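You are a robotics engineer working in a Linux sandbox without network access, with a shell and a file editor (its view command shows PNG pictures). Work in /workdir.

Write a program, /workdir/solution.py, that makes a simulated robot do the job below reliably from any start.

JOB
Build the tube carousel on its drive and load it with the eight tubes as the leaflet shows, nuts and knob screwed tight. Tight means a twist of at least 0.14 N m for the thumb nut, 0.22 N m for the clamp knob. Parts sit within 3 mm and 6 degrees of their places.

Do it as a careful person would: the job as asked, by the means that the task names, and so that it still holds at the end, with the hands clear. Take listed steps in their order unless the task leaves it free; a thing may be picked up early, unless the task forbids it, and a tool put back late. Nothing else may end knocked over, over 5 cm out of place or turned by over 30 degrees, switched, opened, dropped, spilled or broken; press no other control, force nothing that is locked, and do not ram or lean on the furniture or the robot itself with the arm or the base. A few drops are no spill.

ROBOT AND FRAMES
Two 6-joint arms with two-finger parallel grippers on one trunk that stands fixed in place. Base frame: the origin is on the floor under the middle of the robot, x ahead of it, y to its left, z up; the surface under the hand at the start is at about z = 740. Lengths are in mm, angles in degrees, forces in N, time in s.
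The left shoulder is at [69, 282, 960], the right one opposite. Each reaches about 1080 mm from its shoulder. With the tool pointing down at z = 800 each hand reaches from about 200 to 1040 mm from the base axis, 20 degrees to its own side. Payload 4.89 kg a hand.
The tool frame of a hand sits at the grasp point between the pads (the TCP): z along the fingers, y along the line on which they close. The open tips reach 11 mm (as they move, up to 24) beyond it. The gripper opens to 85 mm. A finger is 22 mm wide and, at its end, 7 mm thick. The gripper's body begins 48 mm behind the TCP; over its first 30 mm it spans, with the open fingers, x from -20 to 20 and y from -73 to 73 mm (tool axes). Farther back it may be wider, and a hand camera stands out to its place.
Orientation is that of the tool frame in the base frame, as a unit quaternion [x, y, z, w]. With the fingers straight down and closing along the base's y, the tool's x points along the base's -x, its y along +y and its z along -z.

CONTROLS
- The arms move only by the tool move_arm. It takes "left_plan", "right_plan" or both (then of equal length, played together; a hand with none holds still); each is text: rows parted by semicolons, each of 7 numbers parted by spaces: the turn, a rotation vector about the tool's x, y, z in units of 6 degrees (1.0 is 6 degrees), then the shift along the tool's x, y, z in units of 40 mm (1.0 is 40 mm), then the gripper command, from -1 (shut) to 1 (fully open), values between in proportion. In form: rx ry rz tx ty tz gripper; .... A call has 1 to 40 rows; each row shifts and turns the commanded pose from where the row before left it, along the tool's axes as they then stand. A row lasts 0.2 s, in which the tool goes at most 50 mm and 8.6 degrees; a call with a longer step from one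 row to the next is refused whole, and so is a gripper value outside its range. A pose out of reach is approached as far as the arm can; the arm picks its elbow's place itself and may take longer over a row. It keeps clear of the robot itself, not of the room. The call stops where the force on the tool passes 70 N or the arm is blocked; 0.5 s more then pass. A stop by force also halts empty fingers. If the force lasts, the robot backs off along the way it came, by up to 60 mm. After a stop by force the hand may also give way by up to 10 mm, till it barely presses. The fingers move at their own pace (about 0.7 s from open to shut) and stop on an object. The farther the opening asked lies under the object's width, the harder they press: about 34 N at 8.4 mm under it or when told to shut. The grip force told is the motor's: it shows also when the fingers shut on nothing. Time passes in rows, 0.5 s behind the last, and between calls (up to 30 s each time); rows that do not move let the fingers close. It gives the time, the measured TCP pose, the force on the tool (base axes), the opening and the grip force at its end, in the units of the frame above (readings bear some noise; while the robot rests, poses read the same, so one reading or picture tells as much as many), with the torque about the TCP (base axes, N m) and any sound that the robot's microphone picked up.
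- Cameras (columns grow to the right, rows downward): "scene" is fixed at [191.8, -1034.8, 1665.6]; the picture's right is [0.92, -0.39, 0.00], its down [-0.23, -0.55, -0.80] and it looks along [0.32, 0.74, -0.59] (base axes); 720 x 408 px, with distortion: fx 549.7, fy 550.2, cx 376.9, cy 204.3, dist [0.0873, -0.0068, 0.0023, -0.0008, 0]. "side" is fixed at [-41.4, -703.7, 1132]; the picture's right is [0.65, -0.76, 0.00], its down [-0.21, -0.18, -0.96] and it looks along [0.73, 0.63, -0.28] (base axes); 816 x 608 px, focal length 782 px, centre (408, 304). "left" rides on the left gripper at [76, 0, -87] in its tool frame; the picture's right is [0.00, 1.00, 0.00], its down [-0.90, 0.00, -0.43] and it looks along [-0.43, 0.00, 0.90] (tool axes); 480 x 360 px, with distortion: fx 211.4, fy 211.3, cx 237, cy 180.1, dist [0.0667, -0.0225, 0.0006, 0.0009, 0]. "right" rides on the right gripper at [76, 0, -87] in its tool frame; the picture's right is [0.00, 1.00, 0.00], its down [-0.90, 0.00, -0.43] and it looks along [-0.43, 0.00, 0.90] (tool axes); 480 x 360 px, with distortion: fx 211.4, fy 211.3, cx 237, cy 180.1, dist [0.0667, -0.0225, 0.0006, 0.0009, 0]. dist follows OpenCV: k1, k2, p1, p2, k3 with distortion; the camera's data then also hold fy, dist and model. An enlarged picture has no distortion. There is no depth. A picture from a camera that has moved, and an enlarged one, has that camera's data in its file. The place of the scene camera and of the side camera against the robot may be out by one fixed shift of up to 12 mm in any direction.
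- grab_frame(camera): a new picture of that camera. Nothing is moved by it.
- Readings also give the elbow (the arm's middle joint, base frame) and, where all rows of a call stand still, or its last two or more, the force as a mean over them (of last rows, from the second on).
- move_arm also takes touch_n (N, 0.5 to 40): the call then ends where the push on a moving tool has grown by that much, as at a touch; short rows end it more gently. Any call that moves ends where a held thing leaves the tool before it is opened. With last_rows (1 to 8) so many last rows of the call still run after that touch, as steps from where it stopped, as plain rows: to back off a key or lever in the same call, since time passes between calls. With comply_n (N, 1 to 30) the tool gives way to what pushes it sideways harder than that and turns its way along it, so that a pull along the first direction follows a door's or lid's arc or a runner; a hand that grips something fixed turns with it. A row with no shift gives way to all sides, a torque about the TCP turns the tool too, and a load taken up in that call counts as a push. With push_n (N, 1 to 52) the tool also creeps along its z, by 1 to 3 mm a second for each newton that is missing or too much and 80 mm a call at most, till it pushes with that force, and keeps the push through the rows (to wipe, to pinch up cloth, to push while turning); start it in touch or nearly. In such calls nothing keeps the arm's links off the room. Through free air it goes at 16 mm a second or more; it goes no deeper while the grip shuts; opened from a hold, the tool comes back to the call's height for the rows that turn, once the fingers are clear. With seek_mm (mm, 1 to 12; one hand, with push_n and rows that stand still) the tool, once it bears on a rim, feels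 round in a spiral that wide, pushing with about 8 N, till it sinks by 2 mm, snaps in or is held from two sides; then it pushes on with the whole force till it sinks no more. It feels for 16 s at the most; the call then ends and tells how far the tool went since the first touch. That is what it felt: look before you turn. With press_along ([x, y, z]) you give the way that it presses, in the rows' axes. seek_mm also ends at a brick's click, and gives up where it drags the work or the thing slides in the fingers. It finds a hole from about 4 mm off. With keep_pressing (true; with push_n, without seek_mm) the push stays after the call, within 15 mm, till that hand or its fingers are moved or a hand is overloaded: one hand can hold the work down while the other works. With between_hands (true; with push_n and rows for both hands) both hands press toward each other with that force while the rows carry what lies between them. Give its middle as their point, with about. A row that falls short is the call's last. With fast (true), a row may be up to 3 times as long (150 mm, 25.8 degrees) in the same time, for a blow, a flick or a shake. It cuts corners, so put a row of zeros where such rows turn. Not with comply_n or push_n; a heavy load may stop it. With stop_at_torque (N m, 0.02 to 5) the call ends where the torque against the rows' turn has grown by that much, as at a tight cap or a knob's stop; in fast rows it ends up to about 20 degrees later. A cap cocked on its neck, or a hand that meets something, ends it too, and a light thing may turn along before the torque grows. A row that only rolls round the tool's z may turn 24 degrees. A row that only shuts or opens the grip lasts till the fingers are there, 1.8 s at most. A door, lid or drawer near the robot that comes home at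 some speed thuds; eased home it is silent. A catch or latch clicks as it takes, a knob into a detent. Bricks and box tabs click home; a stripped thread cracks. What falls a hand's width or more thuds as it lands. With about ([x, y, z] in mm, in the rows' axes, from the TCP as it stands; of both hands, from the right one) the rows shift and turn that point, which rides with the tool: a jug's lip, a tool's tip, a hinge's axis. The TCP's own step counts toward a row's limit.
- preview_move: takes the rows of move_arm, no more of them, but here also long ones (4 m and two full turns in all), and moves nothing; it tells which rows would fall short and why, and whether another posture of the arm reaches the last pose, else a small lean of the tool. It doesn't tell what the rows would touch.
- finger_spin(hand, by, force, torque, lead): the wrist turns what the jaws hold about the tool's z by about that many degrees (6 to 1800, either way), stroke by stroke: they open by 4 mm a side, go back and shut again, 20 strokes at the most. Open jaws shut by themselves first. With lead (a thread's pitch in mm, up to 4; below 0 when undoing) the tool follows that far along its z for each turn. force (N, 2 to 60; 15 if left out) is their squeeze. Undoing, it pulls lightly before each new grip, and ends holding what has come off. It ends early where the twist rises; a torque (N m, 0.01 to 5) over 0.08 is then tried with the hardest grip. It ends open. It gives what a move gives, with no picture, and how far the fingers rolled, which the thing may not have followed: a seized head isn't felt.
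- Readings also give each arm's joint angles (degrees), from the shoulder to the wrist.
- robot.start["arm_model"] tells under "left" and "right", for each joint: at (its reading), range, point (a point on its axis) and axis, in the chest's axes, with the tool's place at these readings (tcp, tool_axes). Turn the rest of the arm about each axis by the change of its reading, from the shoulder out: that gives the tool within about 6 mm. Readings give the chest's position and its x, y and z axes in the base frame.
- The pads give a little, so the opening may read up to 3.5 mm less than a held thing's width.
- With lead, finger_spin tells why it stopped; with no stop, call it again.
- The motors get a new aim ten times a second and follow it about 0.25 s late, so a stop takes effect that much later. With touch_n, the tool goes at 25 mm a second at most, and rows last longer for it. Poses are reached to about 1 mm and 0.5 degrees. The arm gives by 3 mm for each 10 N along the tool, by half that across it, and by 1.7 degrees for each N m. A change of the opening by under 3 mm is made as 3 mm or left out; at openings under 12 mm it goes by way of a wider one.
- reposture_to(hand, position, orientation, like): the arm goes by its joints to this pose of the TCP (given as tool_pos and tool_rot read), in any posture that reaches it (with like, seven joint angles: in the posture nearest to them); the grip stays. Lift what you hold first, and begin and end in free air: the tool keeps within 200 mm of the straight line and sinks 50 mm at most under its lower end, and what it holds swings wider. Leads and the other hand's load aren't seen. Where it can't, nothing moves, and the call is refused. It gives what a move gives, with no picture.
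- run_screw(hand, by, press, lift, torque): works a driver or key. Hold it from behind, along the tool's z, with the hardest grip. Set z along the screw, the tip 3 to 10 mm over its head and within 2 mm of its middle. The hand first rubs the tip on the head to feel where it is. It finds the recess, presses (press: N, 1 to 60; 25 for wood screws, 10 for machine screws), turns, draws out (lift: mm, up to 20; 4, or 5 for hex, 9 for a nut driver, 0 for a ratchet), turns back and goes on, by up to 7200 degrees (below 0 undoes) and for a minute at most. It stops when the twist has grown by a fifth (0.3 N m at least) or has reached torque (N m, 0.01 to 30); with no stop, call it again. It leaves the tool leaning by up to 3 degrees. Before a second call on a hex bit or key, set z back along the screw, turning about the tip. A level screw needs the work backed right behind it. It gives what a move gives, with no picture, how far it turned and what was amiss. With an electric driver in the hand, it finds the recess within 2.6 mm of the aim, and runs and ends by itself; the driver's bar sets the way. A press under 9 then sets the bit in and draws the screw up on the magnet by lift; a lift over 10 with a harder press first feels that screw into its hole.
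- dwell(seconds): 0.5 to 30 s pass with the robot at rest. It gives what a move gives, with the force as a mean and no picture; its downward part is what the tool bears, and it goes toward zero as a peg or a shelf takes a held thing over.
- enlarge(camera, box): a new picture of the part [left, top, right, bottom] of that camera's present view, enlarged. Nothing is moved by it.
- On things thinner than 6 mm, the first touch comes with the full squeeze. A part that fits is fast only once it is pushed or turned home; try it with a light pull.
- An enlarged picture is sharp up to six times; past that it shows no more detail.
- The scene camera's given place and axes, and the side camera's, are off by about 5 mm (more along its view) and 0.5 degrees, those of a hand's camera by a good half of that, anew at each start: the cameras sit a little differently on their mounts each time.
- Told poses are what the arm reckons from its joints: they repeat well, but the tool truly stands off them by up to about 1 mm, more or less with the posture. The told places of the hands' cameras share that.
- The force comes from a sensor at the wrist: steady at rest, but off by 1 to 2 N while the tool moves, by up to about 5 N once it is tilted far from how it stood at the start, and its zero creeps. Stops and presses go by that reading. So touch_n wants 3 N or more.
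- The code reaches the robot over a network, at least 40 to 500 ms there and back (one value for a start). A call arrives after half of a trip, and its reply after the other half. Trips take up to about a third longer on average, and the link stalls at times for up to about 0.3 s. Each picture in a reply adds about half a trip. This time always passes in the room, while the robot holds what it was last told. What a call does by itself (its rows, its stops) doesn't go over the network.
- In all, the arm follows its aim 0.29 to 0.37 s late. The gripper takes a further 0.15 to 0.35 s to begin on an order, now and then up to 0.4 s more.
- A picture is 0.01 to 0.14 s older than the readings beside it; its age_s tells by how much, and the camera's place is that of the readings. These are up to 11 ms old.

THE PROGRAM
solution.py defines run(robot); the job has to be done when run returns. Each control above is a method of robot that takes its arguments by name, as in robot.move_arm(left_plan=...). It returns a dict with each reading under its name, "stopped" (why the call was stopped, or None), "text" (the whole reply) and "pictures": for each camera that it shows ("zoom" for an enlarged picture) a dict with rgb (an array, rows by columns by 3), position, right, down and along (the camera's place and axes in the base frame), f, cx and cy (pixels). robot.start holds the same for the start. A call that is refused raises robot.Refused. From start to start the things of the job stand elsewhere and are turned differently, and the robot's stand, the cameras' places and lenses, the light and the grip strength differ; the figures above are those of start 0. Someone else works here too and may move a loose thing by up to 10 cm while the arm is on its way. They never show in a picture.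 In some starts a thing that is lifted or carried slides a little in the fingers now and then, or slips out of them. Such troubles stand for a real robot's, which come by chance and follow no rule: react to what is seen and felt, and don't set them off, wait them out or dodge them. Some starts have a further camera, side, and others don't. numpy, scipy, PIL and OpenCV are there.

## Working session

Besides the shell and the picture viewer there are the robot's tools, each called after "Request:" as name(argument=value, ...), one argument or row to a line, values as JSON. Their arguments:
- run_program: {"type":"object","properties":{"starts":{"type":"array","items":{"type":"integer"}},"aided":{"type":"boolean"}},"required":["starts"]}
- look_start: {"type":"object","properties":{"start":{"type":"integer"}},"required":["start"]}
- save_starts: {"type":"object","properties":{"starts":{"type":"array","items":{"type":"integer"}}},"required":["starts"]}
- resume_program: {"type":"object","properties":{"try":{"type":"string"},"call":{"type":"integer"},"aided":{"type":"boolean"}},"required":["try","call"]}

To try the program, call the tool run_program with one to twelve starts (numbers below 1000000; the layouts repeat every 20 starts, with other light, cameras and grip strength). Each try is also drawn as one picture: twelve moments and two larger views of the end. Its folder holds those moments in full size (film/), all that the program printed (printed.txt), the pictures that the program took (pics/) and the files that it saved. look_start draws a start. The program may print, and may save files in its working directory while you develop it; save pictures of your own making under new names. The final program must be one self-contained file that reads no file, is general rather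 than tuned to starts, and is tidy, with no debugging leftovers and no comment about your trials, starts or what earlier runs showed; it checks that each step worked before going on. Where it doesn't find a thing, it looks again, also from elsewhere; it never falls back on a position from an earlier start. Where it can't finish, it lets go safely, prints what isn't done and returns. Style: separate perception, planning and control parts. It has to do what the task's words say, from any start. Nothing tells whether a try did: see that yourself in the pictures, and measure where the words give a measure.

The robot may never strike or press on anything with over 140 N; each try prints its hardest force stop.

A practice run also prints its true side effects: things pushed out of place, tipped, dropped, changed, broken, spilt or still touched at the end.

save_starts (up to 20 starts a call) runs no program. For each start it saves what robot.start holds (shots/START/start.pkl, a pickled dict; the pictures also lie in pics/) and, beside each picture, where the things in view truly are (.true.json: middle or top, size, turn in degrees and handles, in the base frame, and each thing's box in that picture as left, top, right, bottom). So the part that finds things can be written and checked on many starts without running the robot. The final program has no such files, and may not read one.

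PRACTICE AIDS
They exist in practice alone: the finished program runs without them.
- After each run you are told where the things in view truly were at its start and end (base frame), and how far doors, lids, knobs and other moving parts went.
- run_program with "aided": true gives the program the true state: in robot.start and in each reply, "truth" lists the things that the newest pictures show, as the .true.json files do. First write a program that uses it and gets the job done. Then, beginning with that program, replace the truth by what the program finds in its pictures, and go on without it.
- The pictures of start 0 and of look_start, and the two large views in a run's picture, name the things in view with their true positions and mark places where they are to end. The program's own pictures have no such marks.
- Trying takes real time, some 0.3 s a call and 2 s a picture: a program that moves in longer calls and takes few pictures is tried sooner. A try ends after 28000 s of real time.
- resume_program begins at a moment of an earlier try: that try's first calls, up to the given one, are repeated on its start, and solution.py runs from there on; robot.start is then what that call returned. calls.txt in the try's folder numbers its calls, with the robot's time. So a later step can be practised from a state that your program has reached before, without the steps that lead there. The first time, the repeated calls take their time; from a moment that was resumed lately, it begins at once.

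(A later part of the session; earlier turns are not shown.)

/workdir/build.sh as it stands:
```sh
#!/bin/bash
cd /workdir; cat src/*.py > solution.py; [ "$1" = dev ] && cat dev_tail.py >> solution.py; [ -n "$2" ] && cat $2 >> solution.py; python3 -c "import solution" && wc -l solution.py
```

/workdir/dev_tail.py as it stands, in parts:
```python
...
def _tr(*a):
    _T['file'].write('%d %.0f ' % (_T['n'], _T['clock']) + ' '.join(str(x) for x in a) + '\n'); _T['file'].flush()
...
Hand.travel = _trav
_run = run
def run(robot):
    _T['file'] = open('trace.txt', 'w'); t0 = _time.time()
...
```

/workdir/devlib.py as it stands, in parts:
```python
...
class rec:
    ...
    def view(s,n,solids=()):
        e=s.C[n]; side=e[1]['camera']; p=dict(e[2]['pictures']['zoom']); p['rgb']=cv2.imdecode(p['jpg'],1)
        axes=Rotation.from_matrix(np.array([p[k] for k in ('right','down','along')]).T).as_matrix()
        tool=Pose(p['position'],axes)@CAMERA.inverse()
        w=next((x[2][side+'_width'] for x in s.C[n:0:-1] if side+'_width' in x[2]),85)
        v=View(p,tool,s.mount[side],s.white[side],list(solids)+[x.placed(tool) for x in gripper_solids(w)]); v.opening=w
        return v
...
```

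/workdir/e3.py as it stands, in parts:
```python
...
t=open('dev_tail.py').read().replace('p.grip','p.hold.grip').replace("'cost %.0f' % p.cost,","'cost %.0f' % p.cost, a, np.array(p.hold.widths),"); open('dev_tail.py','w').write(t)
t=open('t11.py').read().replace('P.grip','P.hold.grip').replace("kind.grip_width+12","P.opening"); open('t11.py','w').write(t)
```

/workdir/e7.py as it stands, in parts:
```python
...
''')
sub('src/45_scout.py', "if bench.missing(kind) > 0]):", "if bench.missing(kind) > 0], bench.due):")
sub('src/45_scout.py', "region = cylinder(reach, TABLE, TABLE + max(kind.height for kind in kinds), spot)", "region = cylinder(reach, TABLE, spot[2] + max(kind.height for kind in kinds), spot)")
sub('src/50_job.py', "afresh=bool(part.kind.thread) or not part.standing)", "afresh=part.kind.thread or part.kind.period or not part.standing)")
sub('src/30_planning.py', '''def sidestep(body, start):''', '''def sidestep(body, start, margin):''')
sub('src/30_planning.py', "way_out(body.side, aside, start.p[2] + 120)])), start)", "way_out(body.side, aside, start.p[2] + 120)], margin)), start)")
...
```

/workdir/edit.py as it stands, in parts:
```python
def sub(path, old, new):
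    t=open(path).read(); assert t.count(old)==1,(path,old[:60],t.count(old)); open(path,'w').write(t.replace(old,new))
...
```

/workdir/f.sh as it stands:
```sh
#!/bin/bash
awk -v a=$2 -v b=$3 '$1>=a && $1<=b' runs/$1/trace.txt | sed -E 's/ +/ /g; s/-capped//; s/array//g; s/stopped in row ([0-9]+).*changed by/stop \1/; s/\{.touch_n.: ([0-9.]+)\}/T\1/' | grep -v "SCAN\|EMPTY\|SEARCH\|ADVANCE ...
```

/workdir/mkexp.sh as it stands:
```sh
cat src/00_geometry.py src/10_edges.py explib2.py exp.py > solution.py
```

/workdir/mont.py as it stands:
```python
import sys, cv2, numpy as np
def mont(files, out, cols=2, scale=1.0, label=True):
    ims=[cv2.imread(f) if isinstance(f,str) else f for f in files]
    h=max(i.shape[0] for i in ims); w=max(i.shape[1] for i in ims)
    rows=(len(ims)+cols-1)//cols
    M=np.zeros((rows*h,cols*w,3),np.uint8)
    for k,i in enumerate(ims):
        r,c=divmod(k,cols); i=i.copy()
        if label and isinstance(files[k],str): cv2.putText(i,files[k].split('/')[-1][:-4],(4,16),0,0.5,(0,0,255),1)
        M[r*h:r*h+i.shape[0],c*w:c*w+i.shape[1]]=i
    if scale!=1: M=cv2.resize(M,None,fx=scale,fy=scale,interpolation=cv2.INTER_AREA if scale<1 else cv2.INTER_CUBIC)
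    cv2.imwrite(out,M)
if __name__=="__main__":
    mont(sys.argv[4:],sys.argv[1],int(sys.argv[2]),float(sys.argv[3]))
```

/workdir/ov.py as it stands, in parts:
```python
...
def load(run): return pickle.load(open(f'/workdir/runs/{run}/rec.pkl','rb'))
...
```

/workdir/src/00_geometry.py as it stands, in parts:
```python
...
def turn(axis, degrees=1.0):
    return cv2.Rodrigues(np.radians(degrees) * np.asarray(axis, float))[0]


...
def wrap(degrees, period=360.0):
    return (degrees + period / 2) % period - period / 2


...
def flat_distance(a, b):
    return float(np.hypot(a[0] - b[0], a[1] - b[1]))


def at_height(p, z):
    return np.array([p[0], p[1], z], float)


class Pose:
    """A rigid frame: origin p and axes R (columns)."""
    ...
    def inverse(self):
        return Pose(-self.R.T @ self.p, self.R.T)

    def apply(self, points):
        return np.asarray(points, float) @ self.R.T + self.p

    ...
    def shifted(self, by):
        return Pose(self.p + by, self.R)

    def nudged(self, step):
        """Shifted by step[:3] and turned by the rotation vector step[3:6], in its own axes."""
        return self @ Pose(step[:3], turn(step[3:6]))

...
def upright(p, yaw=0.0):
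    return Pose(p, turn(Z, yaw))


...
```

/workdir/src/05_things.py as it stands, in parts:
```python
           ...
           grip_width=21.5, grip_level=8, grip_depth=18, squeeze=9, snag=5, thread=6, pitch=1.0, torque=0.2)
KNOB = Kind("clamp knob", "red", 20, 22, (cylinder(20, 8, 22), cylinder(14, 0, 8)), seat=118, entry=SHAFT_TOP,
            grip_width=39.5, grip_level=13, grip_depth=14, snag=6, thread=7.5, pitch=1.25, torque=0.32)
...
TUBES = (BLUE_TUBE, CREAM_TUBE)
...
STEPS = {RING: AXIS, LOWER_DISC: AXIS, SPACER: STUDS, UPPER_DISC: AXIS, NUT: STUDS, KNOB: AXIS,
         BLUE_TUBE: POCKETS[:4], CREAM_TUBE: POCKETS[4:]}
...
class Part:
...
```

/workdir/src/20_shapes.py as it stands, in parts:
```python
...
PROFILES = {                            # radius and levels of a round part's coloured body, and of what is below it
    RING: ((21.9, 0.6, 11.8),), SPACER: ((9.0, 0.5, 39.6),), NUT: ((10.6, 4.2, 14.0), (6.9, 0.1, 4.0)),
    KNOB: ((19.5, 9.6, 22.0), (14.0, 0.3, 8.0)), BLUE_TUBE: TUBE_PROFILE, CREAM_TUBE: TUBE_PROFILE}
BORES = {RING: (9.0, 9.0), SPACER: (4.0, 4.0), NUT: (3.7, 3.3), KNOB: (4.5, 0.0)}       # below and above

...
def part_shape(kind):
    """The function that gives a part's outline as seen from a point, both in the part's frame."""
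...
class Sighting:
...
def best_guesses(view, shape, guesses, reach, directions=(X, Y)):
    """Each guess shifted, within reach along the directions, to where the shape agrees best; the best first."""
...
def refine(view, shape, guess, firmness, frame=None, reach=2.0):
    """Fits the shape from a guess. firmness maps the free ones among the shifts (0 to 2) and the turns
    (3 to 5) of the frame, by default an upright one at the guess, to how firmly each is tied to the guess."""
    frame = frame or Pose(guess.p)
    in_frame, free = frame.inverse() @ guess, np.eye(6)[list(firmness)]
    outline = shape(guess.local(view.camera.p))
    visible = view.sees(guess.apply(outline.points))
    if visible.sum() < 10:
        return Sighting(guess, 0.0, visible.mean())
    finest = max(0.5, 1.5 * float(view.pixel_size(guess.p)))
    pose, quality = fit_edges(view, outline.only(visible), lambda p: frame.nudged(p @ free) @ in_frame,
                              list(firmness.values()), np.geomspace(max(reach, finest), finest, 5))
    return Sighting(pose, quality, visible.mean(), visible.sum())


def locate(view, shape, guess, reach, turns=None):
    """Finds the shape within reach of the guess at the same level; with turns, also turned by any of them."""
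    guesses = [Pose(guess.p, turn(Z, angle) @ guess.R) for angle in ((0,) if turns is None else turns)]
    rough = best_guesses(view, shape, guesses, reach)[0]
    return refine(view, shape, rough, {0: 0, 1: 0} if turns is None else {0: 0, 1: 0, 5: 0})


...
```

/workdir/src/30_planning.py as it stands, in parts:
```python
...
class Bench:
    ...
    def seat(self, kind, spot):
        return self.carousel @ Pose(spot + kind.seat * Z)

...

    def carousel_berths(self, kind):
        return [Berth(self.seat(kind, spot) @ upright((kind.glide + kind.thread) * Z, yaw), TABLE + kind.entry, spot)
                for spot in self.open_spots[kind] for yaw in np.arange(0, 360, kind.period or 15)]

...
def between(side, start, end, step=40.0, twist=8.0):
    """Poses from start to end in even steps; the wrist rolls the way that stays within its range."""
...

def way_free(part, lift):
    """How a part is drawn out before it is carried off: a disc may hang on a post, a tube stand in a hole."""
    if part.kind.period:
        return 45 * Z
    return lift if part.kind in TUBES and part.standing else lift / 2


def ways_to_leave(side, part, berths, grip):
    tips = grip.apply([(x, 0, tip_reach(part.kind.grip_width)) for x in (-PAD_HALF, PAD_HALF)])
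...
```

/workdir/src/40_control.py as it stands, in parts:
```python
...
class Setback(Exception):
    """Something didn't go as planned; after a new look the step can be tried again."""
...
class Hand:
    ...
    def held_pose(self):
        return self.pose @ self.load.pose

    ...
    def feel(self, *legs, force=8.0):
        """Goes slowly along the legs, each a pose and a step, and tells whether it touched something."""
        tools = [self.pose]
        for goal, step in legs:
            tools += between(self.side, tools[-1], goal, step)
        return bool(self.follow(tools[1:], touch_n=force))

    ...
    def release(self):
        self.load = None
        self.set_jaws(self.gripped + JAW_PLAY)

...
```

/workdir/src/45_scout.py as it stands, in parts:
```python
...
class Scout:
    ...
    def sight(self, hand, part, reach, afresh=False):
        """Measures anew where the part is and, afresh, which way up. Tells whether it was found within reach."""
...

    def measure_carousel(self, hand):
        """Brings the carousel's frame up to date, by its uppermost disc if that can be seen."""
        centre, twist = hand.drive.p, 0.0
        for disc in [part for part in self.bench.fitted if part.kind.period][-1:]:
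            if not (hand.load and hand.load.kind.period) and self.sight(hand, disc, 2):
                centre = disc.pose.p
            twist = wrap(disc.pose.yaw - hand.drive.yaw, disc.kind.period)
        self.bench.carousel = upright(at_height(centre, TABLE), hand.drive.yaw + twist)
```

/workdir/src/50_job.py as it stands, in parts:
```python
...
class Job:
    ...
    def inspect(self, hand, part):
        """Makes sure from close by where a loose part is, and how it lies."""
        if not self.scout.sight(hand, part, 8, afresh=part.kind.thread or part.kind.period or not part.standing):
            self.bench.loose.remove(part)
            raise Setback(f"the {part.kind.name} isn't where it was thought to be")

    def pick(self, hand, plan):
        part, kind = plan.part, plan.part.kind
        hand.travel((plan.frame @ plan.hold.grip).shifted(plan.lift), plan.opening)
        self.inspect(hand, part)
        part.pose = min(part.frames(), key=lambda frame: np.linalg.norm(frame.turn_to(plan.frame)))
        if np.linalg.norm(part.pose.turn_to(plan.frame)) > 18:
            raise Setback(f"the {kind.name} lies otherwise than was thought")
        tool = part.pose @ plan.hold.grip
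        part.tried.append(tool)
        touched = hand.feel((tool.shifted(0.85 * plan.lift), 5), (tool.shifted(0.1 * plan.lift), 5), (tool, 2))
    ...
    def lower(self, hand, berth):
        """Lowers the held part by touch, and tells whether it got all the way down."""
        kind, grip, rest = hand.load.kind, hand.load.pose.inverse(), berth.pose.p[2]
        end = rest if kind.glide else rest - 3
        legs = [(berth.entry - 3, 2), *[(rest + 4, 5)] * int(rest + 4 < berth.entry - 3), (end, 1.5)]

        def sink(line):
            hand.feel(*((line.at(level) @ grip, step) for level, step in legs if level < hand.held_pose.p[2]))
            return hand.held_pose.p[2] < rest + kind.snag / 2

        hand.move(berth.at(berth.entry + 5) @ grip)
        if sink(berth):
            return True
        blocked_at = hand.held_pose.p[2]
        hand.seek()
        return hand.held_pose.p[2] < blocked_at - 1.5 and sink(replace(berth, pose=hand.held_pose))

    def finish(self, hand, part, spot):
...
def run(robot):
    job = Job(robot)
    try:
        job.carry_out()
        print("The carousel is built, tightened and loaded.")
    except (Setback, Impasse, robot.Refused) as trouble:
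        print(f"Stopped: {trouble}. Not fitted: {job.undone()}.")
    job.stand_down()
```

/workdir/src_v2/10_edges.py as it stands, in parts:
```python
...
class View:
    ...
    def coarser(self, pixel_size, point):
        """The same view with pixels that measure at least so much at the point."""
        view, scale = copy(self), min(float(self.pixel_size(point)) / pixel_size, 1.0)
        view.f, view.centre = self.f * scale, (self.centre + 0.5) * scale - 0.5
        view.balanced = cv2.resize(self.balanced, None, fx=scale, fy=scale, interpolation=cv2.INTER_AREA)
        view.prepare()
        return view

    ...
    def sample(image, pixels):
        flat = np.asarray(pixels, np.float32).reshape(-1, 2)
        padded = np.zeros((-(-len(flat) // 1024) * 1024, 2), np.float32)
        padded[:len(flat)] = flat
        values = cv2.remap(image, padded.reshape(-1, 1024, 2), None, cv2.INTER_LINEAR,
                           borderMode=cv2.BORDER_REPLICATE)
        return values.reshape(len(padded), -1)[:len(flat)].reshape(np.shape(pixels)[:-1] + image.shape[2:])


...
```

View /workdir/view/o.png

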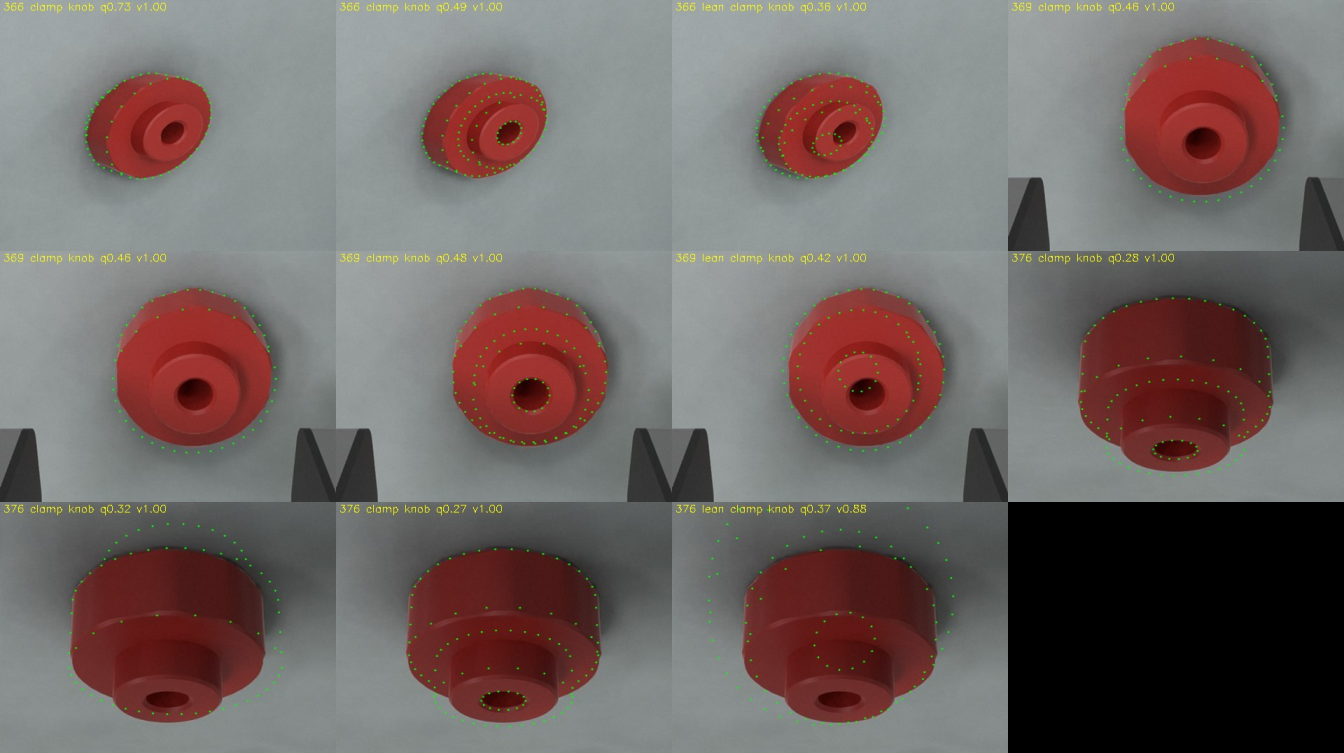

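```bash
cd /workdir && cat > t27.py <<'EOF'
from devlib import *
R=rec('022_start15'); V=[R.view(n) for n in (366,369,376,382,384,391)]
pose=Pose((593.5,235.9,762),turn(Y,180))
def score(prof,bore=4.5):
    PROFILES[KNOB]=prof; BORES[KNOB]=(bore,0.0)
    return [locate(v,part_shape(KNOB),pose,3).quality for v in V]
best=[[19.5,9.6,22.0],[11.0,0.3,8.0]]; bore=4.5
for it in range(2):
  for (i,j,vals) in ((1,0,np.arange(10,12.1,.25)),(1,2,np.arange(7,10.1,.5)),(1,1,(0,.3,.6,.9)),(0,1,np.arange(8,10.6,.4)),(0,2,(21,21.4,21.7,22)),(0,0,(19.2,19.5,19.7,19.9))):
    res=[]
    for x in vals:
        p=[list(a) for a in best]; p[i][j]=x; res.append(np.mean(score(tuple(map(tuple,p)),bore)))
    best[i][j]=float(vals[int(np.argmax(res))])
    if it: print(i,j,np.round(vals,2),np.round(res,2))
  vals=(3.5,4,4.25,4.5,5); res=[np.mean(score(tuple(map(tuple,best)),x)) for x in vals]; bore=vals[int(np.argmax(res))]
print(best,bore,np.round(score(tuple(map(tuple,best)),bore),2))
EOF
python3 t27.py
```

```text
1 0 [10.   10.25 10.5  10.75 11.   11.25 11.5  11.75 12.  ] [0.59 0.65 0.65 0.79 0.9  0.89 0.76 0.66 0.61]
1 2 [ 7.   7.5  8.   8.5  9.   9.5 10. ] [0.83 0.9  0.87 0.88 0.87 0.87 0.88]
1 1 [0.  0.3 0.6 0.9] [0.89 0.9  0.86 0.85]
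0 1 [ 8.   8.4  8.8  9.2  9.6 10.  10.4] [0.9  0.83 0.8  0.76 0.72 0.72 0.71]
0 2 [21.  21.4 21.7 22. ] [0.84 0.86 0.88 0.9 ]
0 0 [19.2 19.5 19.7 19.9] [0.72 0.9  0.87 0.81]
[[19.5, 8.0, 22.0], [11.0, 0.3, 7.5]] 4.25 [0.92 0.91 0.87 0.95 0.92 0.85]
```

```bash
cd /workdir && cat > t27.py <<'EOF'
from devlib import *
import re
items=[]
for run in ('022_start16','022_start8','022_start7','017_start1'):
    R=rec(run)
    for l in open(f'runs/{run}/trace.txt'):
        m=re.match(r'(\d+) \d+ +locate clamp knob \[([^\]]*)\].*yaw (\S+) q(\S+) v(\S+)',l)
        if m and float(m[4])>.6 and float(m[3])!=180:
            n=int(m[1]); items.append((R.view(n),Pose(np.array(m[2].split(),float))))
print(len(items))
for prof in (((19.5,9.6,22),(14,.3,8)),((19.5,9.6,22),(11,.3,8)),((19.5,9,22),(11,.3,8)),((19.5,8.5,22),(11,.3,8)),((19.5,8.0,22),(11,.3,8))):
    PROFILES[KNOB]=prof; S=[locate(v,part_shape(KNOB),p,2) for v,p in items]
    print(prof,np.mean([s.quality for s in S]).round(3),np.mean([flat_distance(s.pose.p,p.p) for s,(v,p) in zip(S,items)]).round(2))
EOF
python3 t27.py; ./f.sh 022_start15 636 712 170 | grep -v "move\|locate upper\|REGROUP\|leaning" | head -40
```

```text
21
((19.5, 9.6, 22), (14, 0.3, 8)) 0.803 0.06
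((19.5, 9.6, 22), (11, 0.3, 8)) 0.81 0.05
((19.5, 9, 22), (11, 0.3, 8)) 0.85 0.06
((19.5, 8.5, 22), (11, 0.3, 8)) 0.888 0.06
((19.5, 8.0, 22), (11, 0.3, 8)) 0.905 0.05
636 1416 PUT [584.98 57.48 792. ]
637 1423 DROP blue tube [585. 57. 879.] row 22
638 1425 dwel r 1 {'seconds': 1.0} [401.1, -379.7, 1062.3] q6 -16.3 tilt 0 F [0.6, 0.9, 1.0] w 85.0 0.1 
638 1425 SETBACK the blue tube was dropped
644 1432 on post blue tube [-0.89 1.56 46.51] yaw 0.69 q0.14 v0.89 col 0.21
645 1432 on post blue tube [-0.74 1.68 48.05] yaw 0.74 q0.00 v0.89 col 0.00
646 1432 RECOGNISED blue [196. -91. 750.] None
647 1432 RECOGNISED blue [601. -10. 750.] ('blue tube', ([592.94, 50.54, 888. ]), 'lean 0')
647 1432 plan blue tube [592.94 50.54 796. ] lean 0 ('left', 'tilt 0>0', ([ 0., 0., 45.]), 'cost 5', (), ([18.3, 18.3]), ([584.98, 57.48, 792. ]), 'lean -0') 0.2s
647 1432 PICK 
653 1455 PUT [584.98 57.48 792. ]
655 1458 in grip blue tube shift [-0.02 0. -0.13] turn [-0. -0. -0.12] in tool [ 0.47 -0.03 100.84] q0.58 v0.78
656 1458 LOWER [584.98 57.48 792. ]
658 1464 SEEK
662 1485 in grip blue tube shift [ 0.07 -0. 3.54] turn [-0. 0. 0.66] in tool [ 0.48 0.05 97.29] q0.42 v0.78
663 1485 LOWER [584.98 57.48 792. ]
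665 1490 SEEK
668 1510 CONFIRM blue tube 
670 1510 on post blue tube [-0.12 0.51 24.26] yaw 0.73 q0.10 v0.92 col 0.00
673 1517 on post blue tube [ 1.95 -1.84 16.59] yaw 0.74 q0.00 v0.76 col 0.00
676 1522 on post blue tube [-0.86 -0.01 16.58] yaw 0.74 q0.16 v0.90 col 0.00
676 1522 SETBACK the blue tube doesn't sit in its place
682 1529 on post blue tube [-1.2 0.4 39. ] yaw -2.99 q0.00 v0.84 col 0.00
683 1529 on post blue tube [-1.21 -1.21 36. ] yaw -2.99 q0.00 v0.82 col 0.00
684 1529 RECOGNISED blue [594. 69. 750.] ('blue tube', ([578.36, 81.29, 832. ]), 'lean 0')
684 1529 plan blue tube [578.36 81.29 740. ] lean 0 None 3.2s
684 1529 plan blue tube [803.13 299.42 744. ] lean 0 ('left', 'tilt 0>0', ([ 0., 0., 45.]), 'cost 23', (), ([18.3, 18.3]), ([591.59, 57.41, 792. ]), 'lean -0') 0.7s
684 1529 PICK 
690 1550 PUT [591.59 57.41 792. ]
692 1558 in grip blue tube shift [ 0.01 0.05 -0.06] turn [-0. 0. -0.12] in tool [ -1.39 0.35 101.41] q0.87 v0.78
693 1558 LOWER [589.4 58.65 792. ]
697 1570 CONFIRM blue tube 
699 1570 on post blue tube [-0.44 -0. 0.55] yaw -2.96 q0.85 v0.72 col 1.00
699 1570 plan blue tube [578.36 81.29 740. ] lean 0 None 2.9s
699 1570 plan blue tube [578.36 81.29 740. ] lean 0 None 2.9s
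699 1570 plan blue tube [578.36 81.29 740. ] lean 0 ('left', 'tilt 15>15', ([ 0., 0., 45.]), 'cost 151', (True,), ([18.3 , 18.31]), ([533.83, 149.31, 740. ]), 'lean -0') 
699 1570 PICK 
702 1598 SETBACK the fingers met something on their way to the blue tube
707 1607 plan blue tube [578.21 81.36 740. ] lean 0 None 3.1s
707 1607 plan blue tube [578.21 81.36 740. ] lean 0 None 3.3s
```

```bash
cd /workdir && sed -i 's/KNOB: ((19.5, 9.6, 22.0), (14.0, 0.3, 8.0))/KNOB: ((19.5, 8.2, 22.0), (11.0, 0.3, 8.0))/; s/KNOB: (4.5, 0.0)/KNOB: (4.25, 0.0)/' src/20_shapes.py && sed -i 's/(cylinder(20, 8, 22), cylinder(14, 0, 8))/(cylinder(20, 8, 22), cylinder(11, 0, 8))/' src/05_things.py && ./f.sh 022_start15 647 668 260 | grep -v "REGROUP\|leaning" | sed 's/as much as was asked.*//' ; python3 - <<'EOF'
import pickle,numpy as np
log=pickle.load(open('/workdir/runs/022_start15/rec.pkl','rb'))[1]; C=[None]+[e for e in log if e[0]!='overlay']
for n in (637,648,650,651,653,654,657,659,660,664,666,667,668):
    T=C[n][2].get('truth') or []
    print(n,[(np.round(t['centre']).tolist(),np.round(t['foot_top_z']).tolist()) for t in T if 'blue' in t['name'] and t['centre'][0]<620 and t['centre'][1]>30],[t['yaw'] for t in T if 'upper' in t['name']])
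EOF
python3 ov.py 022_start15 o 4 0.7 647 649 656 663
```

```text
647 1432 locate blue tube [591.19 34.88 748. ] moved [-4.92 3.93] yaw 0.00 q0.00 v0.25 col 1.00
647 1432 locate blue tube [595.43 38.3 772. ] moved [ 0.62 -3.32] yaw 0.00 q0.46 v0.66 col 1.00
647 1432 locate blue tube [592.94 50.54 796. ] moved [-0.57 -1.76] yaw 0.00 q0.59 v0.72 col 1.00
647 1432 locate blue tube [588.57 68.93 840. ] moved [-2.56 -2.94] yaw 0.00 q0.29 v1.00 col 0.62
647 1432 RECOGNISED blue [601. -10. 750.] ('blue tube', ([592.94, 50.54, 888. ]), 'lean 0')
647 1432 plan blue tube [592.94 50.54 796. ] lean 0 ('left', 'tilt 0>0', ([ 0., 0., 45.]), 'cost 5', (), ([18.3, 18.3]), ([584.98, 57.48, 792. ]), 'lean -0') 0.2s
647 1432 PICK 
648 1445 move l 10 [593.3, 51.3, 941.3] q6 -7.4 tilt 0 F [0.0, 0.7, 0.2] w 30.8 0.0 
649 1445 locate blue tube [592.18 50.42 796. ] moved [-0.75 -0.12] yaw 0.00 q0.72 v0.72 col 1.00
650 1449 move l 12 T8.0 [592.0, 50.9, 896.3] q6 -6.8 tilt 0 F [0.6, 0.3, 0.0] w 30.8 0.1 
651 1451 move l 1 [592.1, 51.1, 896.3] q6 -6.8 tilt 0 F [0.9, 0.7, -0.2] w 18.3 16.6 
652 1451 locate blue tube [591.77 50.91 796. ] moved [-0.41 0.49] yaw -30.00 q0.59 v0.60 col 1.00
653 1455 move l 10 T25 [591.9, 50.7, 941.4] q6 -6.8 tilt 0 F [0.3, 1.1, -1.7] w 17.9 16.3 
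653 1455 PUT [584.98 57.48 792. ]
654 1458 move l 10 [585.4, 57.6, 961.0] q6 -66.6 tilt 0 F [0.5, 0.3, -1.5] w 17.9 16.5 
655 1458 in grip blue tube shift [-0.02 0. -0.13] turn [-0. -0. -0.12] in tool [ 0.47 -0.03 100.84] q0.58 v0.78
656 1458 locate upper disc [619.6 -12.84 836. ] moved [-2.49 1.38] yaw 2.97 q0.17 v0.40 col 1.00
656 1458 LOWER [584.98 57.48 792. ]
657 1461 move l 3 [584.5, 58.3, 945.6] q6 -66.6 tilt 0 F [1.4, 0.3, -0.2] w 17.9 16.1 
658 1464 move l 19 T8.0 [586.0, 57.1, 940.9] q6 -66.5 tilt 0 F [0.7, 0.3, 2.3] w 17.9 16.2 ["stop 8 
658 1464 SEEK
659 1481 move l 2 {'push_n': 10, 'seek_mm': 4} [588.5, 55.2, 936.0] q6 -65.8 tilt 0 F [0.4, 0.4, 6.6] w 17.9 16.7 ['the left tool went since the first touch: [3.0, -2.3, -3.9]']
660 1483 move l 13 T8.0 [588.7, 54.9, 936.4] q6 -65.9 tilt 0 F [0.8, -0.2, 1.3] w 17.9 16.8 ["stop 3 
661 1485 move l 5 T25 [588.2, 56.3, 959.4] q6 -65.9 tilt 0 F [0.5, 1.1, -1.3] w 17.9 16.2 
662 1485 in grip blue tube shift [ 0.07 -0. 3.54] turn [-0. 0. 0.66] in tool [ 0.48 0.05 97.29] q0.42 v0.78
663 1485 locate upper disc [619.81 -14.05 836. ] moved [-2.28 0.18] yaw 2.65 q0.16 v0.38 col 0.90
663 1485 LOWER [584.98 57.48 792. ]
664 1488 move l 3 [584.9, 56.8, 942.6] q6 -66.9 tilt 0 F [0.3, 1.5, -1.1] w 17.9 15.6 
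665 1490 move l 19 T8.0 [585.7, 56.4, 936.2] q6 -67.0 tilt 0 F [0.0, 0.6, 2.7] w 17.9 16.5 ["stop 8 
665 1490 SEEK
666 1506 move l 2 {'push_n': 10, 'seek_mm': 4} [578.1, 72.0, 862.9] q6 -64.9 tilt 8 F [0.9, 1.0, 4.2] w 17.9 16.5 ['the left tool went since the first touch: [-7.2, 15.7, -72.1]']
667 1508 move l 1 [577.9, 71.5, 864.0] q6 -64.9 tilt 8 F [-0.8, 1.6, 3.8] w 30.8 0.0 
668 1510 move l 4 [578.2, 72.1, 929.0] q6 -64.9 tilt 8 F [0.4, 0.8, -0.9] w 30.8 0.1 
668 1510 CONFIRM blue tube 
637 [([586.0, 57.0, 845.0], [794.0, 896.0])] [90.0]
648 [([586.0, 57.0, 845.0], [794.0, 896.0])] [90.0]
650 [([586.0, 57.0, 845.0], [794.0, 896.0])] [90.0]
651 [([585.0, 56.0, 845.0], [794.0, 897.0])] [91.0]
653 [([587.0, 54.0, 890.0], [839.0, 941.0])] [92.0]
654 [([586.0, 63.0, 909.0], [858.0, 961.0])] [92.0]
657 [([585.0, 64.0, 894.0], [843.0, 945.0])] [92.0]
659 [([588.0, 63.0, 887.0], [836.0, 938.0])] [89.0]
660 [([588.0, 63.0, 889.0], [838.0, 940.0])] [89.0]
664 [([585.0, 65.0, 895.0], [844.0, 946.0])] [89.0]
666 [([577.0, 92.0, 820.0], [771.0, 869.0])] [89.0]
667 [([579.0, 82.0, 790.0], [740.0, 840.0])] [87.0]
668 [([578.0, 82.0, 790.0], [740.0, 840.0])] [87.0]
```

View /workdir/view/o.png

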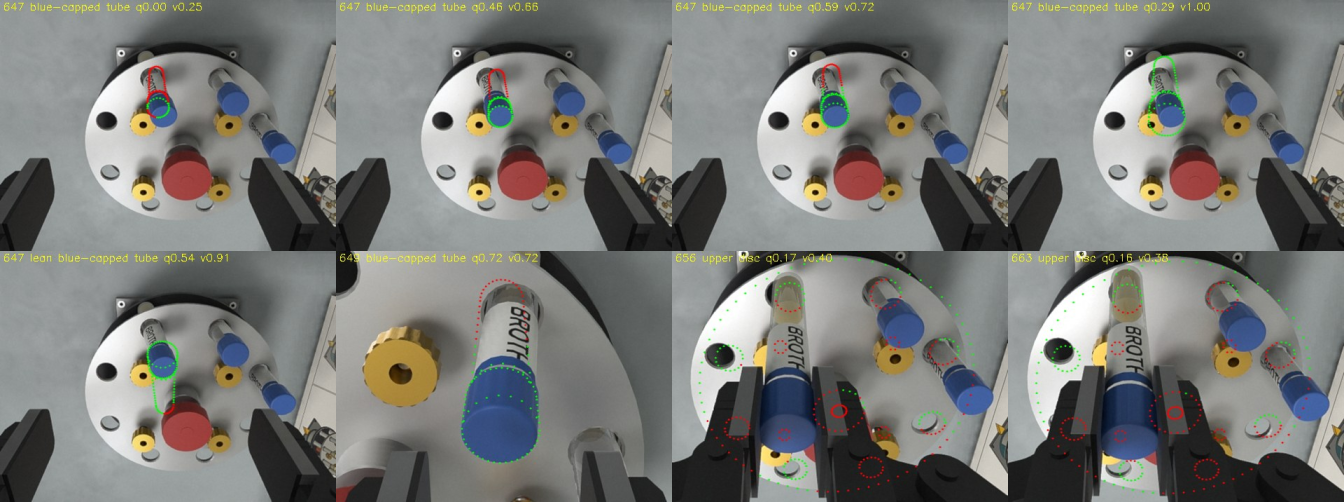

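```bash
cd /workdir && grep "locate upper" runs/022_start15/trace.txt | awk '$1>520 && $1<660' | sed -E 's/ +/ /g; s/locate upper disc//' | cut -c1-90 | tail -14; cat > t28.py <<'EOF'
from devlib import *
import re,collections
def both(view,kind,guess):
    shape=part_shape(kind); rough=best_guesses(view,shape,[guess.shifted(-7*Z)],13,[Z])[0]
    slid=refine(view,shape,rough,{0:2,1:2,2:.02,5:.05},reach=3)
    grip=Pose(guess.apply(kind.grip_level*Z),view.tool.R)
    swings=[grip.nudged([0,0,0,0,a,0])@grip.inverse()@guess for a in range(-18,19,3)]
    rough=best_guesses(view.coarser(.6,grip.p),shape,swings,7,view.tool.R.T[::2])[0]
    return slid,refine(view,shape,rough,{0:.25,1:1,2:.15,3:.5,4:.1,5:.15},grip,reach=3)
K={k.name:k for k in STEPS}; D=collections.defaultdict(list)
for run in ('022_start15','022_start16','022_start8','017_start1','017_start2','017_start3'):
    R=rec(run)
    for l in open(f'runs/{run}/trace.txt'):
        m=re.match(r'(\d+) \d+ +in grip (.*) shift \[([^\]]*)\] turn \[([^\]]*)\] in tool \[([^\]]*)\] q(\S+)',l)
        if not m or K[m[2]].period: continue
        n=int(m[1]); v=R.view(n); k=K[m[2]]; p=v.tool.apply(np.array(m[5].split(),float))-np.array(m[3].split(),float)
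        slid,sw=both(v,k,Pose(p)); D[k.colour].append((slid.quality,sw.quality-slid.quality,Part(k,sw.pose).lean))
        if sw.quality-slid.quality>.1: print(run,n,k.name,'%.2f %.2f lean %.1f'%(slid.quality,sw.quality,Part(k,sw.pose).lean),(sw.pose.p-p).round(1))
for k,a in D.items(): a=np.array(a); print(k,len(a),'slid',np.percentile(a[:,0],(0,10,50)),'gain',np.percentile(a[:,1],(50,90,100)))
EOF
python3 t28.py
```

```text
541 1196  [621.6 -14.06 836. ] moved [-0.49 0.17] yaw -5.60 q0.18 v0.60 col 1.00
557 1233  [620.18 -11.46 836. ] moved [-1.91 2.77] yaw -3.52 q0.15 v0.76 col 0.90
594 1330  [620.88 -15.24 836. ] moved [-1.21 -1.01] yaw -5.30 q0.17 v0.47 col 0.91
599 1341  [617.9 -11.69 836. ] moved [-4.19 2.54] yaw 0.70 q0.14 v0.56 col 0.93
611 1366  [622.96 -16.69 836. ] moved [ 0.87 -2.47] yaw 7.52 q0.26 v0.22 col 1.00
624 1390  [618.16 -12.1 836. ] moved [-3.93 2.12] yaw -1.78 q0.21 v0.65 col 1.00
629 1402  [617.91 -12.17 836. ] moved [-4.18 2.06] yaw -1.73 q0.25 v0.62 col 1.00
642 1432  [618.04 -15.94 836. ] moved [-4.05 -1.71] yaw -5.01 q0.16 v0.57 col 1.00
656 1458  [619.6 -12.84 836. ] moved [-2.49 1.38] yaw 2.97 q0.17 v0.40 col 1.00
022_start15 84 thrust ring 0.77 0.97 lean 2.0 [ 0.9  0.5 -1.4]
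022_start15 142 spacer 0.62 0.73 lean 3.4 [-1.5  0.8  3.7]
022_start15 187 spacer 0.67 0.78 lean 1.1 [-0.5 -0.1  1.3]
022_start15 662 blue-capped tube 0.33 0.61 lean 10.8 [-0.8 13.4  1.9]
022_start16 557 cream-capped tube 0.68 0.83 lean 5.3 [-1.1  8.  -0.4]
022_start8 405 blue-capped tube 0.35 0.48 lean 1.6 [ 4.5 -0.4 -1.7]
017_start1 168 spacer 0.70 0.82 lean 0.8 [ 0.2  0.6 -1.9]
017_start2 557 cream-capped tube 0.63 0.74 lean 5.1 [-5.4  2.3 -2.3]
017_start3 83 thrust ring 0.84 0.98 lean 1.3 [ 0.8 -0.5 -0.8]
017_start3 124 spacer 0.64 0.76 lean 0.9 [ 0.2  0.  -0.1]
017_start3 390 clamp knob 0.74 0.92 lean 0.4 [0.6 0.5 0.2]
017_start3 457 blue-capped tube 0.62 0.75 lean 5.7 [-7.6  2.3 -1.3]
017_start3 487 blue-capped tube 0.57 0.70 lean 4.9 [-6.4  4.4  0.9]
017_start3 517 cream-capped tube 0.69 0.86 lean 3.7 [-5.9  4.2  1.1]
017_start3 532 cream-capped tube 0.65 0.85 lean 3.2 [-4.3  2.6 -0. ]
brass 30 slid [0.72 0.79 0.84] gain [-0.04  0.1   0.19]
orange 24 slid [0.56 0.63 0.7 ] gain [0.   0.11 0.12]
red 6 slid [0.74 0.78 0.92] gain [0.   0.14 0.19]
blue 26 slid [0.33 0.56 0.62] gain [0.01 0.13 0.28]
cream 22 slid [0.63 0.66 0.7 ] gain [-0.01  0.15  0.2 ]
```

```bash
cd /workdir && cat > t29.py <<'EOF'
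import re,glob,numpy as np
rows=[]
for f in sorted(glob.glob('runs/01[78]_start*/trace.txt')+glob.glob('runs/02*_start*/trace.txt')):
    d=None
    for l in open(f):
        if ' calibrate ' in l and d is None: d=np.array(re.findall(r'\[([^\]]*)\]',l)[2].split(),float)
        m=re.match(r'(\d+) \d+ +locate (upper|lower) disc \[([^\]]*)\] moved.*yaw (\S+) q(\S+) v(\S+) col (\S+)',l)
        if m:
            p=np.array(m[3].split(),float)
            if p[2] in (788,836) and float(m[5])>=.35 and float(m[6])>=.3 and float(m[7])>.5:
                rows.append((f[5:16],int(m[1]),m[2],np.hypot(*(p-d)[:2]),(float(m[4])+45)%90-45,float(m[5]),float(m[6])))
print(len(rows)); a=np.array([r[3:] for r in rows]); print('off',np.percentile(a[:,0],(50,90,99)).round(2),'yaw',np.percentile(abs(a[:,1]),(50,90,99)).round(1),'q',np.percentile(a[:,2],(1,5,10,50)),'v',np.percentile(a[:,3],(1,5,10,50)))
for r in rows:
    if r[3]>2.6 or abs(r[4])>5.5: print(*[round(x,2) if isinstance(x,float) else x for x in r])
EOF
python3 t29.py | head -40
```

```text
491
off [0.51 1.37 8.78] yaw [0.9 2.9 3.9] q [0.447 0.54  0.58  0.7  ] v [0.3  0.34 0.38 0.6 ]
020_start11 458 lower 2.84 -0.71 0.58 0.34
022_start15 395 upper 9.24 0.7 0.48 0.31
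022_start15 410 upper 10.46 -0.15 0.48 0.31
022_start15 429 upper 11.69 0.63 0.49 0.33
022_start15 444 upper 9.76 1.05 0.46 0.33
022_start15 459 upper 8.56 -0.48 0.45 0.32
022_start15 478 upper 9.72 -1.17 0.41 0.31
022_start15 497 upper 8.73 0.74 0.48 0.32
022_start15 680 upper 2.8 -2.99 0.35 0.6
022_start15 837 upper 0.68 -6.67 0.42 0.45
022_start8/ 559 upper 3.48 -2.28 0.51 0.33
```

```bash
cd /workdir && cat > /tmp/e.py <<'EOF'
from edit import *
between('src/45_scout.py', '    def measure_carousel', '        self.bench.carousel = upright(', '''    def measure_carousel(self, hand):
        """Brings the carousel's frame up to date, by its uppermost disc if that is seen to be within its play."""
        centre, twist = hand.drive.p, 0.0
        for disc in [part for part in self.bench.fitted if part.kind.period][-1:]:
            former = disc.pose
            if not (hand.load and hand.load.kind.period) and self.sight(hand, disc, 2):
                if flat_distance(disc.pose.p, centre) < 2.5 and abs(wrap(disc.pose.yaw - hand.drive.yaw, 90)) < 6:
                    centre = disc.pose.p
                else:
                    disc.pose = former
            twist = wrap(disc.pose.yaw - hand.drive.yaw, 90)
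''')
sub('src/10_edges.py', '''padded = np.zeros((-(-len(flat) // 1024) * 1024, 2), np.float32)''', '''padded = np.zeros(((len(flat) // 1024 + 1) * 1024, 2), np.float32)''')
sub('src/20_shapes.py', '''        return Sighting(guess, 0.0, visible.mean())''', '''        return Sighting(guess, 0.0, 0.0)''')
sub('src/30_planning.py', '''def way_free(part, lift):
    """How a part is drawn out before it is carried off: a disc may hang on a post, a tube stand in a hole."""
    if part.kind.period:
        return 45 * Z
    return lift if part.kind in TUBES and part.standing else lift / 2


''', '')
sub('src/30_planning.py', '''    def carousel_berths(self, kind):''', '''    def hole_round(self, part):
        """The seat of the open pocket in whose hole a tube has caught leaning, or None."""
        kind = part.kind
        seats = (self.seat(kind, spot).p for spot in self.open_spots[kind] if kind in TUBES and part.standing)
        return next((seat for seat in seats if flat_distance(seat, part.body) < 15 and -5 < part.pose.p[2] - seat[2] < 9),
                    None)

    def carousel_berths(self, kind):''')
sub('src/50_job.py', '''        self.bench.loose.remove(part)
        hand.load = Part(kind, hand.pose.inverse() @ part.pose)
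        if hand.feel((hand.pose.shifted(way_free(part, plan.lift)), 5), force=25):
            hand.release()
            raise Setback(f"the {kind.name} doesn't come free")
''', '''        self.bench.loose.remove(part)
        hand.load = Part(kind, hand.pose.inverse() @ part.pose)
        self.draw_out(hand, part, plan.lift)

    def draw_out(self, hand, part, lift):
        """Lifts the gripped part clear, by feel. A disc may hang on a post; a tube may lean in a hole, which rights it."""
        hole = self.bench.hole_round(part)
        freed = hand.pose if hole is None else hand.pose.shifted(at_height(hole - part.pose.p, 4))
        if hand.feel((freed, 2), (freed.shifted(45 * Z if part.kind.period else lift), 5), force=25):
            hand.release()
            raise Setback(f"the {part.kind.name} doesn't come free")
''')
sub('src/50_job.py', '''        return hand.held_pose.p[2] < blocked_at - 1.5 and sink(replace(berth, pose=hand.held_pose))
''', '''        found = hand.held_pose.p[2] < blocked_at - 1.5 and flat_distance(hand.held_pose.p, berth.pose.p) < 8
        return found and sink(replace(berth, pose=hand.held_pose))
''')
EOF
PYTHONPATH=. python3 /tmp/e.py; grep "RECOGNISED cream.*lean\| plan cream" runs/022_start15/trace.txt | awk '$1>930' | sed -E 's/ +/ /g; s/array//g; s/-capped//' | cut -c1-170 | awk '{k=$3 $5 $6 $7; if(!(k in s)) print; s[k]=1}' | tail -8; python3 ov.py 022_start15 o 3 0.9 938:lean 1018
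```

```text
1001 2708 plan cream tube [585.07 43.21 849.2 ] lean 90 None 0.2s
1008 2746 plan cream tube [585.11 43.16 849.2 ] lean 90 None 0.2s
1015 2782 plan cream tube [655.76 -36.01 798.55] lean 19 None 0.7s
1025 2814 RECOGNISED cream [654. 20. 750.] ('cream tube', ([657.66, -28.31, 888. ]), 'lean 0')
1025 2814 plan cream tube [657.66 -28.31 796. ] lean 0 ('right', 'tilt 0>0', ([ 0., 0., 45.]), 'cost 16', (), ([18.3, 18.3]), ([644.61, -79.01, 792. ]), 'lean -0') 0.6s
1038 2844 RECOGNISED cream [682. -9. 750.] ('cream tube', ([656.49, -14.85, 864. ]), 'lean 0')
1039 2844 plan cream tube [656.49 -14.85 772. ] lean 0 None 3.2s
1048 2875 RECOGNISED cream [695. -14. 750.] ('cream tube', ([657.75, -14.38, 849.2 ]), 'lean 90')
```

View /workdir/view/o.png

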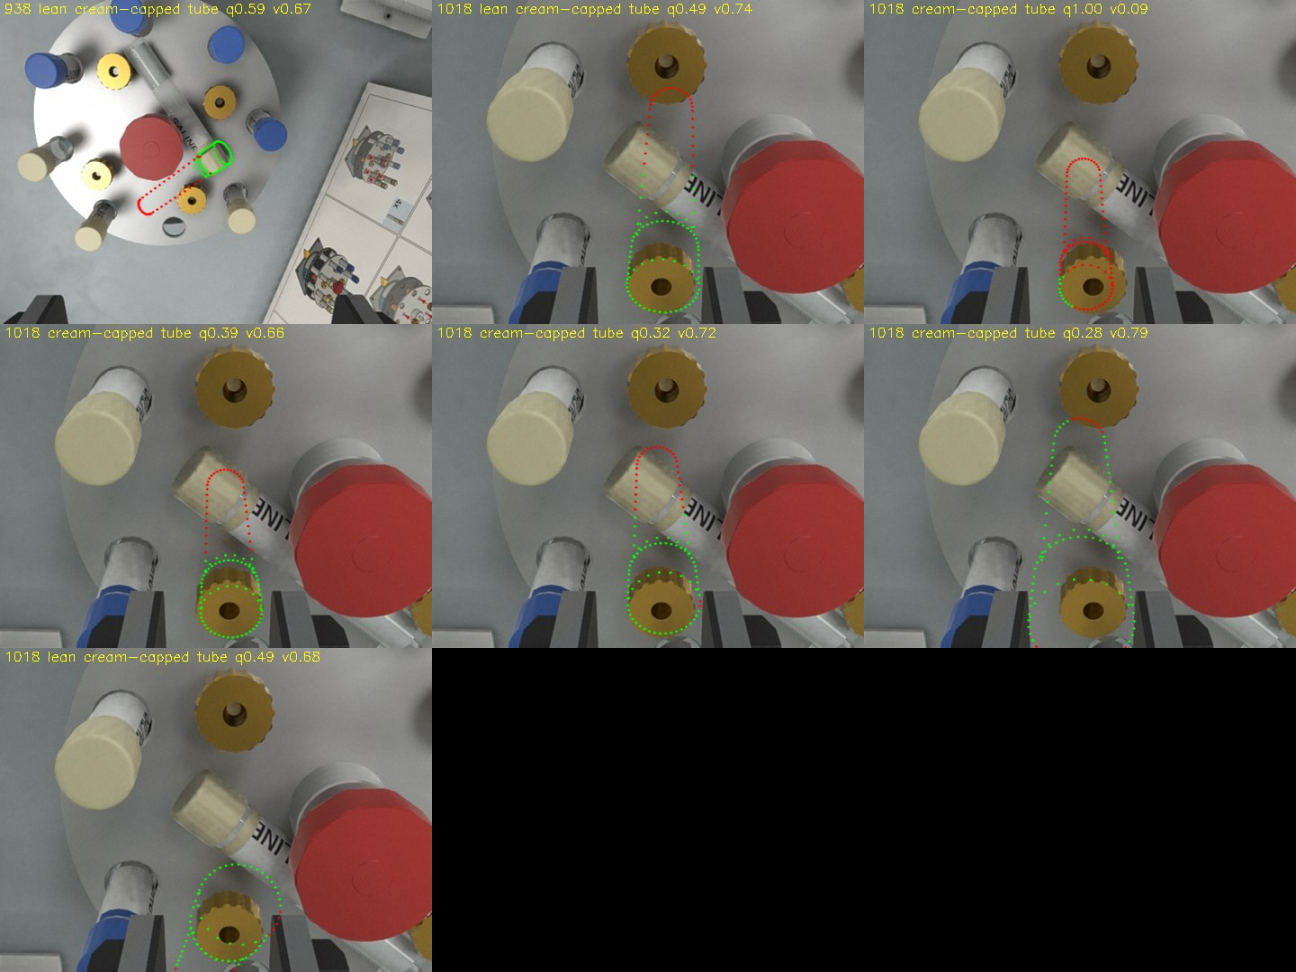

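```bash
cd /workdir && cat > /tmp/e.py <<'EOF'
from edit import *
sub('src/50_job.py', '''    except (Setback, Impasse, robot.Refused) as trouble:
''', '''    except Exception as trouble:        # whatever it is, the hands are to let go safely
''')
sub('src/30_planning.py', '''        seats = (self.seat(kind, spot).p for spot in self.open_spots[kind] if kind in TUBES and part.standing)
        return next((seat for seat in seats if flat_distance(seat, part.body) < 15 and -5 < part.pose.p[2] - seat[2] < 9),
                    None)
''', '''        for spot in self.open_spots[kind] if kind in TUBES and part.standing else ():
            seat = self.seat(kind, spot).p
            if flat_distance(seat, part.body) < 15 and -5 < part.pose.p[2] - seat[2] < 9:
                return seat
        return None
''')
sub('src/50_job.py', '''"""Lifts the gripped part clear, by feel. A disc may hang on a post; a tube may lean in a hole, which rights it."""''',
 '''"""Lifts the gripped part clear, by feel: a disc may hang on a post. A tube is first righted in its hole."""''')
sub('dev_tail.py', '''_run = run
''', '''_carry = Job.carry_out
def _co(self):
    try: return _carry(self)
    except Exception as e:
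        if not isinstance(e, (Setback, Impasse)): _tr('CRASH', _tb.format_exc()); print('CRASH', repr(e))
        raise
Job.carry_out = _co
_run = run
''')
EOF
PYTHONPATH=. python3 /tmp/e.py; ./build.sh dev x_fall.py; awk 'length>120' src/*.py; grep -B12 Traceback runs/022_start7/trace.txt | head -14 | cut -c1-150
```

```text
2147 solution.py
                yield Hold(grip, frames[taken], (kind.grip_width,) * 2, berths[left], 1.5 * steepest + 5 * (10 - length))
565 953   on post blue-capped tube [-0.58  1.15 48.22] yaw -0.38 q0.61 v0.15 col 0.00
566 953   locate blue-capped tube [743.62  97.76 740.  ] moved [-7.13 -6.08] yaw 0.00 q0.21 v0.95 col 0.08
566 953   leaning blue-capped tube [742.45  29.77 749.2 ] lean 90 az -169 q0.56 v0.64 col 1.00
566 953   RECOGNISED blue [747.  40. 750.] ('blue-capped tube', array([742.45,  29.77, 749.2 ]), 'lean 90')
566 953 ADVANCE blue-capped tube
566 953 SEARCH 
566 953  plan blue-capped tube [832.85  46.83 749.2 ] lean 90 None 0.3s
566 953  plan blue-capped tube [832.85  46.83 749.2 ] lean 90 ('left', 'tilt 15>15', array([ 0.,  0., 45.]), 'cost 111', (False,), array([18.3, 18.3])
566 953 PICK  
567 961     move l 12  [801.9, 40.1, 813.8] q6 25.8 tilt 15 F [0.3, 0.5, -0.5] w 30.3 0.0 
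568 961   leaning blue-capped tube [742.27  24.36 749.2 ] lean 90 az -154 q0.25 v0.42 col 0.00
568 961   locate blue-capped tube [744.87  26.53 796.  ] moved [-8.85 -4.62] yaw 0.00 q0.33 v0.38 col 0.00
568 961 Traceback (most recent call last):
```

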